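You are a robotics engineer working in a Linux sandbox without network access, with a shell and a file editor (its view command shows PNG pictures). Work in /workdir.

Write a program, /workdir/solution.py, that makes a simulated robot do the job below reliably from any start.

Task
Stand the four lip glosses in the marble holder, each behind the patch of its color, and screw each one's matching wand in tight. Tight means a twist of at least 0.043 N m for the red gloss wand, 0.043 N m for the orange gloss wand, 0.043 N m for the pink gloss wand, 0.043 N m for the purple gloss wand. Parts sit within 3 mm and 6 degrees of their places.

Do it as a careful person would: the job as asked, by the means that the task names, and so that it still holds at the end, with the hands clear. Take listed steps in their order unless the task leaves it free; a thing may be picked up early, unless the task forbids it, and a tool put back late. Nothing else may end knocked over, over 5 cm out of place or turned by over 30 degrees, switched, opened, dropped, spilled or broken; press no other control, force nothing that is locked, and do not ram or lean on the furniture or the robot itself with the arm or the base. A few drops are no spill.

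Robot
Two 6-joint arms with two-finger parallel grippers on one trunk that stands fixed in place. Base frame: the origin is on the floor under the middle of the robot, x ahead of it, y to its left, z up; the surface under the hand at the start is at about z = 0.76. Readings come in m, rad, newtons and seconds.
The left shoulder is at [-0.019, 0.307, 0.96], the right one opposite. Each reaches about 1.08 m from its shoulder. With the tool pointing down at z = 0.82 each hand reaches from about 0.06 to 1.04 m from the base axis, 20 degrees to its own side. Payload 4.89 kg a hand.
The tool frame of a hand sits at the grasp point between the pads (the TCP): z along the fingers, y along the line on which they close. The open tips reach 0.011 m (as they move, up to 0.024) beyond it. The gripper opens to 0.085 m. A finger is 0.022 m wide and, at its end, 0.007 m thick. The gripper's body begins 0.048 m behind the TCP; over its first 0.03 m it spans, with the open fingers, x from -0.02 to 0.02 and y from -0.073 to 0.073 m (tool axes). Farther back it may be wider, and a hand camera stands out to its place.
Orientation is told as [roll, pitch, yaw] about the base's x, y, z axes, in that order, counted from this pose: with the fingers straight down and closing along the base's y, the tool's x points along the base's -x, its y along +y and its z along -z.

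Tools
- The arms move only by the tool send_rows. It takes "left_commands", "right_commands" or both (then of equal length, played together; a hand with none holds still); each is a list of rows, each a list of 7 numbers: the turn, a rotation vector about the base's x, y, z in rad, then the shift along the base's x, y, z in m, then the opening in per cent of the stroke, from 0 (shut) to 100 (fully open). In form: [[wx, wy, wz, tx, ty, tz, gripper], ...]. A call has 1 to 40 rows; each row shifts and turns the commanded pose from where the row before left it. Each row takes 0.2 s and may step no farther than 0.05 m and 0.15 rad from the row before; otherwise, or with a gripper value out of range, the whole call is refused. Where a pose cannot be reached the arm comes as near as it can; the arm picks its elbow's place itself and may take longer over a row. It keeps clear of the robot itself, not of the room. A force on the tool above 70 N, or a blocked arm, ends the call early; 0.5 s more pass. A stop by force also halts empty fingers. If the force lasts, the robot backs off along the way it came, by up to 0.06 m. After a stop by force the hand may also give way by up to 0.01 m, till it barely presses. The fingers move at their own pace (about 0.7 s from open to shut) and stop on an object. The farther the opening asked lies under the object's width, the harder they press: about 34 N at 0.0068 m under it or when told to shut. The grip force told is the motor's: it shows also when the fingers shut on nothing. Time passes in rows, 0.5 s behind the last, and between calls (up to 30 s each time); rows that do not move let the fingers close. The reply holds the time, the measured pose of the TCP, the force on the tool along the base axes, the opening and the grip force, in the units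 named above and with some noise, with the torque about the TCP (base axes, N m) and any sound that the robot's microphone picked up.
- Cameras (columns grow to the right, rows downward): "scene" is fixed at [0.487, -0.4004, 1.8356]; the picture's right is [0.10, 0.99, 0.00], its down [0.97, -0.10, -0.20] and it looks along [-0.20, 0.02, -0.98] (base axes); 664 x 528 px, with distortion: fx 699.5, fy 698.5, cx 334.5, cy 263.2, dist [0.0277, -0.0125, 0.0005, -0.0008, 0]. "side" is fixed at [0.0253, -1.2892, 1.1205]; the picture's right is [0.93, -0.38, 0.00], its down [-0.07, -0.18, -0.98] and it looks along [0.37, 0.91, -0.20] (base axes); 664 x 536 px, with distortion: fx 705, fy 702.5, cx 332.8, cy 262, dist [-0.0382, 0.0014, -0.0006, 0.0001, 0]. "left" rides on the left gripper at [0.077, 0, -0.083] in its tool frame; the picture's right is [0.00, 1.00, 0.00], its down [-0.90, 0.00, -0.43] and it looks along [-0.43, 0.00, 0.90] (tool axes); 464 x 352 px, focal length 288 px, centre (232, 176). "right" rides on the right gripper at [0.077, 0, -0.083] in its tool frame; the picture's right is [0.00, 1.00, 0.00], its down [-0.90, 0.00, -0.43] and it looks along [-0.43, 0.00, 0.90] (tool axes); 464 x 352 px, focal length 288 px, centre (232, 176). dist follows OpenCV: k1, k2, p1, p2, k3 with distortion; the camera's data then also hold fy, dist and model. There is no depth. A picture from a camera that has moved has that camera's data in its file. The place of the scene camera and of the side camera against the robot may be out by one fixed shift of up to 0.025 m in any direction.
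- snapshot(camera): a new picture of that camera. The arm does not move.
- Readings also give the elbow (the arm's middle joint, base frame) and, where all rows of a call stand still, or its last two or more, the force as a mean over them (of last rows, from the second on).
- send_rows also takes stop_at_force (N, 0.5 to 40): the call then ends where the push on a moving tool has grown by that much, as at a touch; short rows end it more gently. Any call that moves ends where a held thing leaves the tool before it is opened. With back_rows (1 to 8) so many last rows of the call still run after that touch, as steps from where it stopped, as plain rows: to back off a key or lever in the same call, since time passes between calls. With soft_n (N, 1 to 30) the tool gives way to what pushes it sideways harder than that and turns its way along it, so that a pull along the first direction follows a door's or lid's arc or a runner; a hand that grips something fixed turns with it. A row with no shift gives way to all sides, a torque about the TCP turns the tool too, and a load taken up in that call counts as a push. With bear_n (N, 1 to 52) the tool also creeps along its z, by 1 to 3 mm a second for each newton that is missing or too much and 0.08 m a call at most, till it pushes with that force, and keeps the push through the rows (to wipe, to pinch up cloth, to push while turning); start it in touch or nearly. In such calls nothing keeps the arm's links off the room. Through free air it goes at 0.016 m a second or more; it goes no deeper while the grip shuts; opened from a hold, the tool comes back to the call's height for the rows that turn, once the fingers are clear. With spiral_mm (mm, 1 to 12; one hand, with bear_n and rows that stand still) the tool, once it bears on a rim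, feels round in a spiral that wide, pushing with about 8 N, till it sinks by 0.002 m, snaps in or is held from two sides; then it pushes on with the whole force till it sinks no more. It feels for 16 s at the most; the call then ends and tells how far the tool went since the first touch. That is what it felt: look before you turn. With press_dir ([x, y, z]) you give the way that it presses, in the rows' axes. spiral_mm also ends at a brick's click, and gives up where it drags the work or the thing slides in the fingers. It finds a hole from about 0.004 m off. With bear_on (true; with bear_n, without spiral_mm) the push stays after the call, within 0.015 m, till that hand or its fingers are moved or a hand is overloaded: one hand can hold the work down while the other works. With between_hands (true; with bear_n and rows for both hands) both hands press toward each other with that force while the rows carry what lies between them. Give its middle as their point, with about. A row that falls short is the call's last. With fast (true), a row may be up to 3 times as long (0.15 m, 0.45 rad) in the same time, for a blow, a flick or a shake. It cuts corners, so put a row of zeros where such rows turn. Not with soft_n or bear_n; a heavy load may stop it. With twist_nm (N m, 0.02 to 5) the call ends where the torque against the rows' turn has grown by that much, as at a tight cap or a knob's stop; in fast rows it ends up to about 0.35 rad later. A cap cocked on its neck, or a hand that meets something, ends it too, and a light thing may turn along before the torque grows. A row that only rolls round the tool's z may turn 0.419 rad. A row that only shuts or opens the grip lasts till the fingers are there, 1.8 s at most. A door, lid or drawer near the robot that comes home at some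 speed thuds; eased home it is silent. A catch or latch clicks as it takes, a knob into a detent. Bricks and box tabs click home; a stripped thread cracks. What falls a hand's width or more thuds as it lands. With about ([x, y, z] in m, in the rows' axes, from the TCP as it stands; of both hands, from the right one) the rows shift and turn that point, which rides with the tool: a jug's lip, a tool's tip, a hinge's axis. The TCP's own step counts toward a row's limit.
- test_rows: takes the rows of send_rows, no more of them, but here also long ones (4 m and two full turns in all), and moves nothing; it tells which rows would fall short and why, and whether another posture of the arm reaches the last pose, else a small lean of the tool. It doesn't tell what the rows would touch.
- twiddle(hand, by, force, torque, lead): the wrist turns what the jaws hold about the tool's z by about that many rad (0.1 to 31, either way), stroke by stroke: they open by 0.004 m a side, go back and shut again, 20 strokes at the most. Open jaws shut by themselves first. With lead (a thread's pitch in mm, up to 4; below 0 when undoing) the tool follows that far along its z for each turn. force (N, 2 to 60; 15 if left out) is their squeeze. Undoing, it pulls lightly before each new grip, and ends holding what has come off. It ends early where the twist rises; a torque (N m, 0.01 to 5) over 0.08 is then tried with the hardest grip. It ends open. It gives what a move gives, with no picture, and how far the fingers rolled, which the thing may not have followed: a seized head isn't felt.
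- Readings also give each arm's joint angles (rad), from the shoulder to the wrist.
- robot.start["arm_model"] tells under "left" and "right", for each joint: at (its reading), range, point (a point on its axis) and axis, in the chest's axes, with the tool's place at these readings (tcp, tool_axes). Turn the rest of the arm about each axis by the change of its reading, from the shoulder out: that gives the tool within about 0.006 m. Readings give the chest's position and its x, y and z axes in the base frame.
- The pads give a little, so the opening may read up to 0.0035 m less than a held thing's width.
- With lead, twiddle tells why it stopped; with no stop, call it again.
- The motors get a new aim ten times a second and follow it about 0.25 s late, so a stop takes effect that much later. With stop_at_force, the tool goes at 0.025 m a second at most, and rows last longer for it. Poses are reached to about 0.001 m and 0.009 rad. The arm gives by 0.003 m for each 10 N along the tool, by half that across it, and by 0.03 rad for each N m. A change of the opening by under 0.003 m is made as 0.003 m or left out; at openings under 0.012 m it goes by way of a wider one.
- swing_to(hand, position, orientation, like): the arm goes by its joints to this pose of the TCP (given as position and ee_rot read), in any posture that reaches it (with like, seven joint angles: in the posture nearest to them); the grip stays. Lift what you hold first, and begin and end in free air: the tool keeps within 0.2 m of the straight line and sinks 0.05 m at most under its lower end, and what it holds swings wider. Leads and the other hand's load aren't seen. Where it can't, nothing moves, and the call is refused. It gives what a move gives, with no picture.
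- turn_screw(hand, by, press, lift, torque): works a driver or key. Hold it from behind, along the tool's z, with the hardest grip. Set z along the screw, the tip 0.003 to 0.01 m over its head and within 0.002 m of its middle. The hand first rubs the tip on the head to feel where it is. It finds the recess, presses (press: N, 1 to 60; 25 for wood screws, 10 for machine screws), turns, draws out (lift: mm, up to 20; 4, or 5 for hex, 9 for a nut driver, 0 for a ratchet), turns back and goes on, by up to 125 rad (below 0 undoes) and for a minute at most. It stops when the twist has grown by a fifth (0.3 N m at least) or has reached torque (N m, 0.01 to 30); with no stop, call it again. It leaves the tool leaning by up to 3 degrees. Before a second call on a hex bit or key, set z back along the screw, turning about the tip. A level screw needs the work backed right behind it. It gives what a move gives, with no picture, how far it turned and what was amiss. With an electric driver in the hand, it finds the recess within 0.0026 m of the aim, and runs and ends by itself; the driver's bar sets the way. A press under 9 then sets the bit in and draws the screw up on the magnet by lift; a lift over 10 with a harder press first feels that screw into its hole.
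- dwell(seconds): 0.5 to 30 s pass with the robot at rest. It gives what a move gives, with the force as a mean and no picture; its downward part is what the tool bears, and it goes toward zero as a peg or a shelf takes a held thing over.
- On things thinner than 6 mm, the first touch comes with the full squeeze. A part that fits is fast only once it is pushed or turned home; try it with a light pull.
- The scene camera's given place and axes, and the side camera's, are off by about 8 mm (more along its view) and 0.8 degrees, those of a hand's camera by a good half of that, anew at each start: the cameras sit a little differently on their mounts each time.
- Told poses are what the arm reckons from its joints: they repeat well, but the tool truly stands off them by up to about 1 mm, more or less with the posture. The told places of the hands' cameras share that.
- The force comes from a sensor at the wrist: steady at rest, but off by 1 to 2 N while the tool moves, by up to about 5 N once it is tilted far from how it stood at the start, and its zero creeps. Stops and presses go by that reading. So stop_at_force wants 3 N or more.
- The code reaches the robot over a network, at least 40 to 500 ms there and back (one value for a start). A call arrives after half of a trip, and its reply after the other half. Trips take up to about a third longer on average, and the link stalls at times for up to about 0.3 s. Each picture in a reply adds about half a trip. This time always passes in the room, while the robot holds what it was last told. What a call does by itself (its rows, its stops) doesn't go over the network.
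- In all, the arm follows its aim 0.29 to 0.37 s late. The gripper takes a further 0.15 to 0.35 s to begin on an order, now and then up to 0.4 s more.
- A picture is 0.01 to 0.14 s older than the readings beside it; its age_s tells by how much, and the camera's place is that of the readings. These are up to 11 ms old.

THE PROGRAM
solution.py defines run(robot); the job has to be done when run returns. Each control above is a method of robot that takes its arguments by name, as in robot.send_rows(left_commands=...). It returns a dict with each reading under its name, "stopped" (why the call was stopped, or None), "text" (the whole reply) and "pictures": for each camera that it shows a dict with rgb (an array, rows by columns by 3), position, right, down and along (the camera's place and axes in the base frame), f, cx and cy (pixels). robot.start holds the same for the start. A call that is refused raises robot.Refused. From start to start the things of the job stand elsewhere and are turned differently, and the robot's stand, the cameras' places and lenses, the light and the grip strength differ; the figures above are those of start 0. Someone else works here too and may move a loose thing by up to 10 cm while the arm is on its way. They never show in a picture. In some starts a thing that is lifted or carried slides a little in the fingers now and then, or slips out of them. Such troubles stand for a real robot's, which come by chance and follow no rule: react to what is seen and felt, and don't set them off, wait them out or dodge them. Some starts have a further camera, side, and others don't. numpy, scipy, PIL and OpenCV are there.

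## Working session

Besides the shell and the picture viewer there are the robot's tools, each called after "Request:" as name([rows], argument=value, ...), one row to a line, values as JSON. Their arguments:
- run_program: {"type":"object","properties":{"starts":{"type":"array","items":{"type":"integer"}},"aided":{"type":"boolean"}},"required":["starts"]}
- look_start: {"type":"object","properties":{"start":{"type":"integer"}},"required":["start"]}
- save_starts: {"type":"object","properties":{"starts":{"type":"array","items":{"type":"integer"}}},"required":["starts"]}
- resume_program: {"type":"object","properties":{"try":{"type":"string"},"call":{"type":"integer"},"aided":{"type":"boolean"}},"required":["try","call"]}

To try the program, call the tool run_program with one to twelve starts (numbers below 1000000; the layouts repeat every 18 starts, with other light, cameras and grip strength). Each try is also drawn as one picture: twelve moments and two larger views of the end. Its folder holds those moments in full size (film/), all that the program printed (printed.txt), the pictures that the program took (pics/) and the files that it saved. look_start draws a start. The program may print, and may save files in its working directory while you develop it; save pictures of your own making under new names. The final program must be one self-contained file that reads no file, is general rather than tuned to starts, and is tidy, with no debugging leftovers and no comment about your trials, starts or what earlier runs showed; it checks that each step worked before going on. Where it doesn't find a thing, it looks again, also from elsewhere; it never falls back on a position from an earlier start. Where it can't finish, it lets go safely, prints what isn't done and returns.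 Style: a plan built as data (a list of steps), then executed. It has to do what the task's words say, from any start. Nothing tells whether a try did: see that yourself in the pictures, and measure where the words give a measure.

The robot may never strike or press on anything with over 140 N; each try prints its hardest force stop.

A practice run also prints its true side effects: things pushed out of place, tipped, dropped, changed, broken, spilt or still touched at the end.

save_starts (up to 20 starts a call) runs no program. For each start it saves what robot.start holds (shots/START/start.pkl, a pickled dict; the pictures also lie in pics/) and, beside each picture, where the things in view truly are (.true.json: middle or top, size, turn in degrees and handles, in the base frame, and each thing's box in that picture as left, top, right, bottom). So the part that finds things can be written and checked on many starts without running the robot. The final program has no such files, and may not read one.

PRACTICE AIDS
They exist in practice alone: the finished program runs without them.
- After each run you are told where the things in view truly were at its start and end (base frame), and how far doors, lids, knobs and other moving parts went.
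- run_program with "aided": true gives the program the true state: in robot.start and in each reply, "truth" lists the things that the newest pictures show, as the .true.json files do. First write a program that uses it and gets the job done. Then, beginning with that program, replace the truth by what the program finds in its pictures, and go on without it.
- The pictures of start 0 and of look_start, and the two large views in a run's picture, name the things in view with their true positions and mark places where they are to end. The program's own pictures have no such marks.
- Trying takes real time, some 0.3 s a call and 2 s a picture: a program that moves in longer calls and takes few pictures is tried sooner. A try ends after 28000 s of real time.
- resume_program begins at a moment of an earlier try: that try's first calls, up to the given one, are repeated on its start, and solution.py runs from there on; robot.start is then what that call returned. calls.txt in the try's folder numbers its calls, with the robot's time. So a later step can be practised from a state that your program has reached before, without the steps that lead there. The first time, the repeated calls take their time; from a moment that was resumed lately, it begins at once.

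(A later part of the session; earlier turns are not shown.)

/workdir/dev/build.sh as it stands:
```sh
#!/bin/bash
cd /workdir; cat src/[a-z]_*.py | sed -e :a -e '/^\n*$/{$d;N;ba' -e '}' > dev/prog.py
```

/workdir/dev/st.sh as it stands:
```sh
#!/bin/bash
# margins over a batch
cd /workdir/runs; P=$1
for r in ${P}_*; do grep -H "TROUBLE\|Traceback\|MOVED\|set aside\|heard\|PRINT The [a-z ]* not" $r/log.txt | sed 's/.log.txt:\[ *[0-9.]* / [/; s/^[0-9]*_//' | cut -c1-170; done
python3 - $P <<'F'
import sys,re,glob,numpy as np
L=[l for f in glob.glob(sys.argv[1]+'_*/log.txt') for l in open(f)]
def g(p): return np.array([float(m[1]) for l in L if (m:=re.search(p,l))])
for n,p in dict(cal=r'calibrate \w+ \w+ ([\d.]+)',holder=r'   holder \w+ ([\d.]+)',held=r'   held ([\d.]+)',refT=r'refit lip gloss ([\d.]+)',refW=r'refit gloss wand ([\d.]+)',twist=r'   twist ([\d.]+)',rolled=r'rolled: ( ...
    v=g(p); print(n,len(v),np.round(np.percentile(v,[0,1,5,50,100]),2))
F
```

```bash
cd /workdir; bash dev/st.sh 026; cat runs/026_start112/printed.txt; cat runs/026_start119/printed.txt
```

```text
start112 [#36 c101] !!!! TROUBLE the lip gloss slipped out of the fingers
start117 [#24 c59]     send_rows right [0.6749, -0.0062, 0.9167] [-0.2, 0.3, -0.1] 0.0075 heard: thud stopped in row 9 (right hand): the held thing left the tool
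start117 [#24 c59] !!!! TROUBLE the lip gloss slipped out of the fingers
start117 [#29 c71] == set aside ('right', 0.36, 'lean', 1.57, [16.7, 0.0, 30.0], 17.5, 36.5, 0.19, 0.17) 0.1s
start119 [#57 c189] !!!! TROUBLE the gloss wand slipped out of the fingers
start119 [#62 c201] == set aside ('right', 0.66, 'lean', 1.57, [25.3, -0.0, 59.0], 34.0, 53.0, 0.03, 0.13) 0.3s
start119 [#63 c208] !!!! TROUBLE the gloss wand slipped out of the fingers
cal 12 [0.94 0.94 0.94 0.95 0.96]
holder 248 [0.   0.83 0.86 0.92 0.98]
held 236 [0.61 0.63 0.67 0.76 0.89]
refT 261 [0.46 0.58 0.61 0.76 0.98]
refW 194 [0.48 0.52 0.59 0.74 0.9 ]
twist 48 [0.12 0.12 0.13 0.18 0.31]
rolled 48 [11.55 11.56 11.62 12.58 12.85]
colT 51 [0.01 0.03 0.15 0.53 0.93]
colW 50 [0.46 0.47 0.51 0.78 1.16]
supT 51 [0.63 0.66 0.69 0.76 0.83]
supW 50 [0.62 0.64 0.68 0.74 0.82]
All steps are done.
All steps are done.
```

View /workdir/runs/026_start119/film.png

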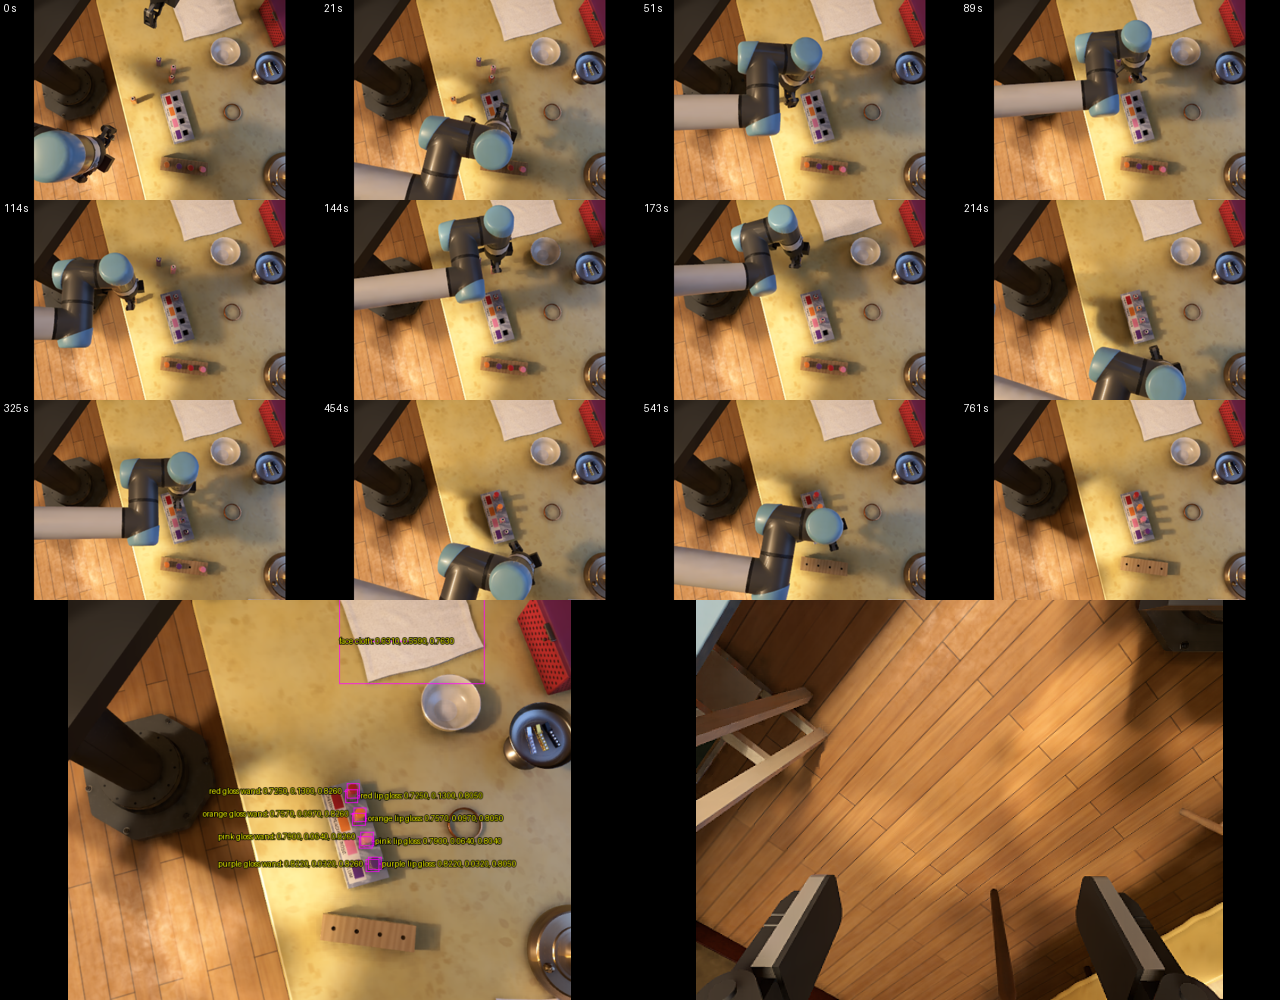

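```bash
cd /workdir/runs; grep -n "   holder \w* 0\.[0-7]" 026_*/log.txt | cut -c1-150; echo; grep -n "  lU\* .* [a-z]*+0\.[01]" 026_*/log.txt | cut -c1-190; echo; grep -n -B12 -A6 "TROUBLE" 026_start119/log.txt | cut -c1-190
```

```text
026_start119/log.txt:169:[ 654.7 #76 c259]    holder False 0.0 [761.2, 71.5, 796.8] 45.0

026_start112/log.txt:22:[  87.4 #19 c38]        lU* [0.6039, -0.3519, 0.7901] s0.69 m1.18 pink+0.06
026_start113/log.txt:19:[  62.0 #15 c30]        lU* [0.5478, -0.2774, 0.7923] s0.82 m1.24 pink+0.01
026_start114/log.txt:23:[  94.0 #19 c38]        lU* [0.6212, -0.3493, 0.7917] s0.76 m1.25 pink+0.05

112-[ 356.0 #54 c164]    refit lip gloss 0.75 [-0.3, 0.1, 0.0]
113-[ 356.0 #54 c164]    miss [-0.4, 0.5, 51.5]
114-[ 361.0 #54 c166]     send_rows right [0.756, 0.0965, 0.865] [0.3, 0.2, 1.1] 0.0196 stopped in row 12 (right hand): touch
115-[ 363.9 #55 c169]    refit gloss wand 0.72 [-0.2, 0.0, 0.0]
116-[ 363.9 #55 c169] ==== tighten orange
117-[ 366.8 #56 c171]    refit gloss wand 0.72 [0.0, -0.9, 0.0]
118-[ 430.9 #56 c174]     twiddle right [0.7564, 0.097, 0.8692] [0.0, 0.3, -0.2] 0.0287 fingers rolled: 12.636 strokes: 7 stopped: the twist at the wrist rose to the torque asked for
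119-[ 441.3 #56 c181]    twist 0.15 [0.02, 0.02, 0.0, 0.01, 0.17, -0.01, 0.0]
120-[ 444.0 #56 c183] ==== bring gloss wand pink
121-[ 444.0 #56 c183] transfer ('right', 0.37, 'lean', -0.3, [0.0, 0.0, 71.0], 19.2, 38.2, 0.02, 0.04) 0.0s
122-[ 446.6 #57 c185]    refit gloss wand 0.6 [0.2, 0.2, -0.0]
123-[ 454.5 #57 c189]     send_rows right [0.8995, -0.0291, 0.9521] [0.2, -1.2, -0.3] 0.0105 stopped in row 5 (right hand): the held thing left the tool
124:[ 454.5 #57 c189] !!!! TROUBLE the gloss wand slipped out of the fingers
125-[ 454.5 #57 c189] PRINT Could not yet put the pink gloss wand into its lip gloss: the gloss wand slipped out of the fingers.
126-[ 457.4 #57 c191] ==== bring gloss wand pink
127-[ 463.7 #59 c195] observe [ 0.9   -0.029  0.797] 0.22 0.7s 2
128-[ 463.7 #59 c195]        gU* [0.853, -0.0869, 0.8286] s0.73 m1.18 purple+0.69
129-[ 463.7 #59 c195]        gL~ [0.9385, -0.1245, 0.7707] s0.84 m1.31 pink+0.70
130-[ 476.9 #62 c201] observe [ 0.938 -0.124  0.771] 0.07 2.4s 3
131-[ 476.9 #62 c201]        gL~* [0.9387, -0.1246, 0.7703] s0.82 m1.20 pink+0.71
132-[ 476.9 #62 c201] == set aside ('right', 0.66, 'lean', 1.57, [25.3, -0.0, 59.0], 34.0, 53.0, 0.03, 0.13) 0.3s
133-[ 484.5 #63 c203]    refit gloss wand 0.66 [-0.0, -0.3, 0.0]
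134-[ 501.3 #63 c208]     send_rows right [0.6951, -0.0605, 0.8097] [-0.9, -0.7, 0.3] 0.0252 stopped in row 19 (right hand): the held thing left the tool
135:[ 501.3 #63 c208] !!!! TROUBLE the gloss wand slipped out of the fingers
136-[ 501.3 #63 c208] PRINT Could not yet put the pink gloss wand into its lip gloss: the gloss wand slipped out of the fingers.
137-[ 504.5 #63 c210] ==== bring gloss wand purple
138-[ 513.3 #65 c214] observe [ 0.695 -0.06   0.797] 0.22 3.4s 2
139-[ 513.3 #65 c214]        gU* [0.853, -0.0869, 0.8286] s0.73 m1.18 purple+0.69
140-[ 513.3 #65 c214]        gX~ [0.5136, 0.0037, 0.7776] s0.40 m0.63 orange+0.77
141-[ 513.3 #65 c214]        gX [0.7036, -0.0548, 0.7776] s0.35 m0.62 pink+0.43
```

```bash
cd /workdir; cat dev/tail.py | cut -c1-220
```

```text
# ================= DEV LOGGING
import time as _time, pickle as _pickle, traceback as _tb
_LOG=open('log.txt','w'); _S=dict(t=0,n=0,truth={},job=None,calls=0); _KEEP=[]
def log(*a): print(f"[{_S['t']:6.1f} #{_S['n']} c{_S['calls']}]",*a,file=_LOG,flush=True)
def mm(x): return np.round(np.asarray(x)*1e3,1).tolist()
def pd(p):
    if p is None: return None
    s=f"{p.shape.name[0]}{'U' if p.upright else 'L' if p.lying else 'X'}{'~' if p.doubt else ''}{'*' if p.checked else ''} {np.round(p.middle,4).tolist()} s{p.support:.2f} m{p.merit:.2f}"
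    if p.misfits is not None: s+=f" {list(HUES)[p.misfits.argmin()]}+{np.diff(np.sort(p.misfits))[0]:.2f}"
    return s
class _R:
    def __init__(s,r): s._r=r; s.start=r.start; s.Refused=r.Refused
    def __getattr__(s,k):
        f=getattr(s._r,k)
        def g(**kw):
            r=f(**kw); _S['calls']+=1; _S['t']=r.get('t',_S['t'])
            if k=='snapshot': _S['n']+=1
            for t in r.get('truth',[]):
                o=_S['truth'].get(t['name'])
                if o and 'gloss' not in t['name'] and 'hair' not in t['name'] and np.linalg.norm(np.subtract(t['centre'],o['centre']))>0.0025: log('!! MOVED',t['name'],o['centre'],t['centre'])
                _S['truth'][t['name']]=t
            if k=='twiddle' and not _S.get('keys'): _S['keys']=1; log('KEYS',[x for x in r if not x.startswith(('left','right'))])
            if k!='snapshot':
                e=[l for l in r['text'].split('\n') if not l.startswith(('left_','chest','right_','t:')) and 'joints allow' not in l]
                h=kw.get('hand') or ('left' if 'left_commands' in kw else 'right')
                if e: log('   ',k,h,r[h+'_position'],r[h+'_ft_force'],r[h+'_finger_gap'],' '.join(e).replace('the force on the tool changed by as much as was asked','touch').split('; the commanded')[0][:160])
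            return r
        return g
def _wrap(cls,name,after,before=None):
    f=getattr(cls,name) if cls else globals()[name]
    def g(*a,**k):
        if before: before(*a,**k)
        t0=_time.process_time(); r=f(*a,**k)
        if after: after(r,_time.process_time()-t0,*a,**k)
        return r
    if cls: setattr(cls,name,g)
    else: globals()[name]=g
def _obs(r,dt,b,views,middle,radius,close=False):
    log('observe',np.round(middle,3),radius,f'{dt:.1f}s',len(views))
    for p in b.loose:
        if apart(p.middle,middle)<(0.03 if close else radius): log('      ',pd(p))
_wrap(Bench,'observe',_obs)
_wrap(Bench,'next_transfer',lambda r,dt,b,arms,p,t: log('transfer' if r.target is t else '== set aside',r and (r.arm.name,round(float(r.cost),2),'lean',round(float(np.arctan2(r.grip.hold[0,2],r.grip.hold[2,2])),2),mm(r.g
_wrap(None,'guess_holder',lambda r,dt,*a,**k: log('guess',round(float(r[0]),2),np.round(r[1][:3,3],3),round(np.degrees(heading(r[1])),1),f'{dt:.1f}s'))
def _fe(r,dt,*a,**k): _S['sup']=r[1]
_wrap(None,'fit_edges',_fe)
_wrap(Job,'calibrate',lambda r,dt,j: log('calibrate',j.arm.name,r,round(_S['sup'],2),mm(j.arm.camera.mount),mm(j.bench.holder[:3,3]),round(np.degrees(heading(j.bench.holder)),1)))
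_wrap(Job,'track_holder',lambda r,dt,j,v: log('   holder',r,round(_S['sup'],2),mm(j.bench.holder[:3,3]),round(np.degrees(heading(j.bench.holder)),1)))
_wrap(Job,'refit',lambda r,dt,j,v,p,*a: log('   refit',p.shape.name,round(r.support if r else -_S['sup'],2),r and mm(r.middle-p.middle)))
_wrap(None,'find_held',lambda r,dt,v,h: log('   held',round(r.support,2),'foot',mm(r.frame[:3,3]),'d',mm((r.frame-h.frame)[:3,3]),'tilt',np.round(r.axis[:2],3),f'{dt:.1f}s'))
_wrap(Job,'sight_place',lambda r,dt,j,c,t: log('   miss',r is not None and mm(((j.arm.hand@j.arm.held.frame-r)[:3,3])@j.bench.holder[:3,:3])))
_wrap(Job,'feel_twist',lambda r,dt,j: log('   twist',round(r,3),_S['tw']),lambda j: _S.update(tw=[]))
_wrap(Arm,'note',lambda r,dt,a,rep: _S.setdefault('tw',[]).append(a.twist))
_wrap(Job,'bring',None,lambda j,s,c: log('==== bring',s.name,c))
_wrap(Job,'tighten',None,lambda j,c: log('==== tighten',c))
_wrap(Job,'look_over',None,lambda j: log('==== look over'))
_attempt=attempt
def attempt(action):
    def act():
        try: action()
        except Trouble: raise
        except Exception: log(_tb.format_exc()); raise
    r=_attempt(act)
    if r: log('!!!! TROUBLE',r)
    return r
def _look(r,dt,a):
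    j=_S['job']; _KEEP.append(dict(n=_S['n'],arm=a.name,hand=a.hand,gap=a.gap,mount=a.camera.mount.copy(),white=a.camera.white,patches=a.camera.patches,holder=j.bench.holder,
        held=a.held and (a.held.shape.name,a.held.frame,a.held.support),truth=dict(_S['truth']),placed={(s.name,c):f for (s,c),f in j.bench.placed.items()},loose=[(p.shape.name,p.frame,p.merit,p.checked) for p in j.bench
_wrap(Arm,'look',_look)
_wrap(Job,'__init__',lambda r,dt,j,robot: _S.update(job=j))
_print=print
def print(*a,**k):
    if 'file' in k: return _print(*a,**k)
    log('PRINT',*a)
    if 'held a twist' not in a[0] and 'Could not yet' not in a[0]: _print(*a)
_run=run
def run(robot):
    try: _run(_R(robot))
    except Exception: log(_tb.format_exc()); raise
    finally: _pickle.dump(_KEEP,open('keep.pkl','wb'))
```

```bash
cd /workdir/runs; sed -n 141,185p 026_start119/log.txt | cut -c1-170; echo; grep -h "lU\*" 026_start113/log.txt | cut -c1-120 | head -8
```

```text
[ 513.3 #65 c214]        gX [0.7036, -0.0548, 0.7776] s0.35 m0.62 pink+0.43
[ 513.3 #65 c214]        gX~ [0.6993, -0.0747, 0.7776] s0.29 m0.67 pink+0.55
[ 525.3 #68 c220] observe [ 0.699 -0.075  0.778] 0.07 0.6s 3
[ 525.3 #68 c220]        gL~* [0.6975, -0.0615, 0.7715] s0.81 m1.21 pink+0.54
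[ 525.3 #68 c220] transfer ('right', 0.17, 'lean', -0.15, [0.0, 0.0, 71.0], 19.2, 38.2, 0.02, 0.0) 0.1s
[ 529.3 #69 c222]    refit gloss wand 0.57 [-0.6, 0.3, 0.0]
[ 538.0 #70 c227]    held 0.67 foot [-9.5, 1.3, -70.6] d [0.7, 1.3, -0.1] tilt [ 0.15  -0.001] 0.2s
[ 538.0 #70 c227]    holder True 0.89 [761.3, 71.8, 796.8] 45.0
[ 538.0 #70 c227]    refit lip gloss 0.72 [-0.1, 0.3, 0.0]
[ 538.0 #70 c227]    miss [-0.1, 0.9, 60.7]
[ 541.0 #71 c230]    held 0.66 foot [-9.6, 1.1, -70.6] d [0.7, 1.1, -0.1] tilt [ 0.15  -0.001] 0.2s
[ 541.0 #71 c230]    holder True 0.92 [761.5, 71.9, 796.8] 45.0
[ 541.0 #71 c230]    refit lip gloss 0.81 [0.1, 0.5, 0.0]
[ 541.0 #71 c230]    miss [-0.9, -0.4, 52.3]
[ 542.9 #72 c232]    held 0.64 foot [-9.6, 1.1, -70.6] d [0.7, 1.1, -0.1] tilt [ 0.151 -0.001] 0.2s
[ 542.9 #72 c232]    holder True 0.95 [761.2, 71.5, 796.8] 45.0
[ 542.9 #72 c232]    refit lip gloss 0.85 [-0.1, 0.4, 0.0]
[ 542.9 #72 c232]    miss [0.4, -0.6, 52.2]
[ 548.0 #72 c234]     send_rows right [0.8202, 0.0315, 0.8644] [-0.6, -0.2, 1.3] 0.0196 stopped in row 12 (right hand): touch
[ 551.1 #73 c237]    refit gloss wand 0.8 [-0.4, -0.3, 0.0]
[ 551.1 #73 c237] ==== tighten purple
[ 553.2 #74 c239]    refit gloss wand 0.74 [-0.6, -0.1, 0.0]
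[ 618.7 #74 c242]     twiddle right [0.8213, 0.0317, 0.8704] [0.0, 0.4, 0.6] 0.0287 fingers rolled: 12.497 strokes: 7 stopped: the twist at the wrist rose to the torque a
[ 630.2 #74 c250]    twist 0.23 [0.0, 0.0, 0.0, 0.0, 0.04, 0.23, -0.01, -0.01]
[ 633.1 #74 c252] ==== bring gloss wand pink
[ 633.1 #74 c252] transfer ('right', 0.41, 'lean', -0.85, [-17.3, 0.0, 71.0], 19.2, 38.2, 0.26, 0.0) 0.0s
[ 640.3 #75 c254]    refit gloss wand 0.66 [-0.4, 0.0, 0.0]
[ 654.7 #76 c259]    held 0.81 foot [-44.9, 1.1, -60.8] d [-2.5, 1.1, -1.9] tilt [ 0.752 -0.001] 0.2s
[ 654.7 #76 c259]    holder False 0.0 [761.2, 71.5, 796.8] 45.0
[ 654.7 #76 c259]    refit lip gloss 0.73 [0.1, 0.8, 0.0]
[ 654.7 #76 c259]    miss [1.4, 0.3, 85.0]
[ 658.7 #77 c262]    held 0.86 foot [-44.9, 1.1, -60.9] d [-2.5, 1.1, -2.0] tilt [ 0.752 -0.   ] 0.2s
[ 658.7 #77 c262]    holder True 0.83 [761.6, 71.1, 796.8] 44.9
[ 658.7 #77 c262]    refit lip gloss 0.8 [-0.7, 0.7, 0.0]
[ 658.7 #77 c262]    miss [2.1, 0.4, 51.3]
[ 660.4 #78 c264]    held 0.79 foot [-44.8, 1.1, -61.0] d [-2.4, 1.1, -2.1] tilt [ 0.752 -0.   ] 0.2s
[ 660.4 #78 c264]    holder True 0.87 [761.5, 71.1, 796.8] 44.9
[ 660.4 #78 c264]    refit lip gloss 0.85 [-0.8, -0.2, 0.0]
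[ 660.4 #78 c264]    miss [1.6, 0.4, 51.6]
[ 662.2 #79 c266]    held 0.86 foot [-44.8, 1.1, -61.0] d [-2.4, 1.1, -2.1] tilt [ 0.752 -0.001] 0.2s
[ 662.2 #79 c266]    holder True 0.83 [761.1, 71.3, 796.8] 44.8
[ 662.2 #79 c266]    refit lip gloss 0.9 [-0.7, -0.4, 0.0]
[ 662.2 #79 c266]    miss [0.1, 0.0, 51.3]
[ 667.2 #79 c268]     send_rows right [0.7756, 0.0518, 0.8673] [-0.4, -1.4, 1.3] 0.0192 stopped in row 12 (right hand): touch
[ 670.3 #80 c271]    refit gloss wand 0.71 [0.5, 0.4, 0.0]

[  55.0 #13 c26]        lU* [0.5098, -0.3975, 0.7921] s0.77 m1.18 red+0.93
[  62.0 #15 c30]        lU* [0.5478, -0.2774, 0.7923] s0.82 m1.24 pink+0.01
[  70.1 #17 c34]        lU* [0.6012, -0.2767, 0.7919] s0.77 m1.15 orange+0.52
[  75.9 #19 c38]        lU* [0.4952, -0.2728, 0.7917] s0.70 m1.01 purple+0.58
```

```bash
cd /workdir; bash dev/build.sh; awk 'length>120' dev/prog.py; cp dev/prog.py solution.py; python3 -m py_compile solution.py; python3 -m pyflakes solution.py 2>&1 | head; grep -n "open(\|pickle\|truth\|import " solution.py; md5sum solution.py; ls runs/026_start112; for r in runs/026_*; do echo -n "${r#runs/026_}: "; grep "lU\*" $r/log.txt | head -4 | sed 's/.*lU\* \[\([-0-9.]*\), \([-0-9.]*\),.* \([a-z]*\)+.*/\3 \1 \2/' | awk '{printf "%s %.3f %.3f; ",$1,$2,$3}'; echo; done
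```

```text
python3.13: No module named pyflakes
7:import itertools
8:from dataclasses import dataclass, field, replace
9:from functools import partial
11:import cv2
12:import numpy as np
13:from scipy.optimize import least_squares, linear_sum_assignment
14:from scipy.spatial.transform import Rotation
b6c009058584ba4e1933b4230531461e  solution.py
calls.txt
film
film.png
keep.pkl
log.txt
pics
printed.txt
solution.py
start112: orange 0.379 -0.394; purple 0.484 -0.349; red 0.553 -0.304; pink 0.604 -0.352; 
start113: red 0.510 -0.398; pink 0.548 -0.277; orange 0.601 -0.277; purple 0.495 -0.273; 
start114: orange 0.413 -0.393; purple 0.392 -0.318; red 0.505 -0.284; pink 0.621 -0.349; 
start115: purple 0.333 -0.454; red 0.491 -0.338; pink 0.514 -0.276; orange 0.409 -0.255; 
start116: orange 0.449 -0.380; red 0.515 -0.307; purple 0.584 -0.280; pink 0.624 -0.408; 
start117: purple 0.587 -0.064; red 0.663 0.033; pink 0.594 0.123; orange 0.515 0.067; 
start118: red 0.657 -0.164; pink 0.626 -0.018; orange 0.597 0.093; purple 0.531 -0.114; 
start119: orange 0.584 0.043; red 0.670 0.192; pink 0.657 0.231; purple 0.590 0.231; 
start120: purple 0.542 0.085; red 0.504 0.092; orange 0.529 0.176; pink 0.685 0.220; 
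start121: purple 0.629 -0.040; red 0.651 0.005; orange 0.562 0.040; pink 0.570 -0.083; 
start122: purple 0.389 -0.349; red 0.612 -0.337; pink 0.612 -0.264; orange 0.605 -0.211; 
start123: purple 0.565 -0.026; orange 0.489 0.075; pink 0.577 0.169; red 0.684 0.188; 
```

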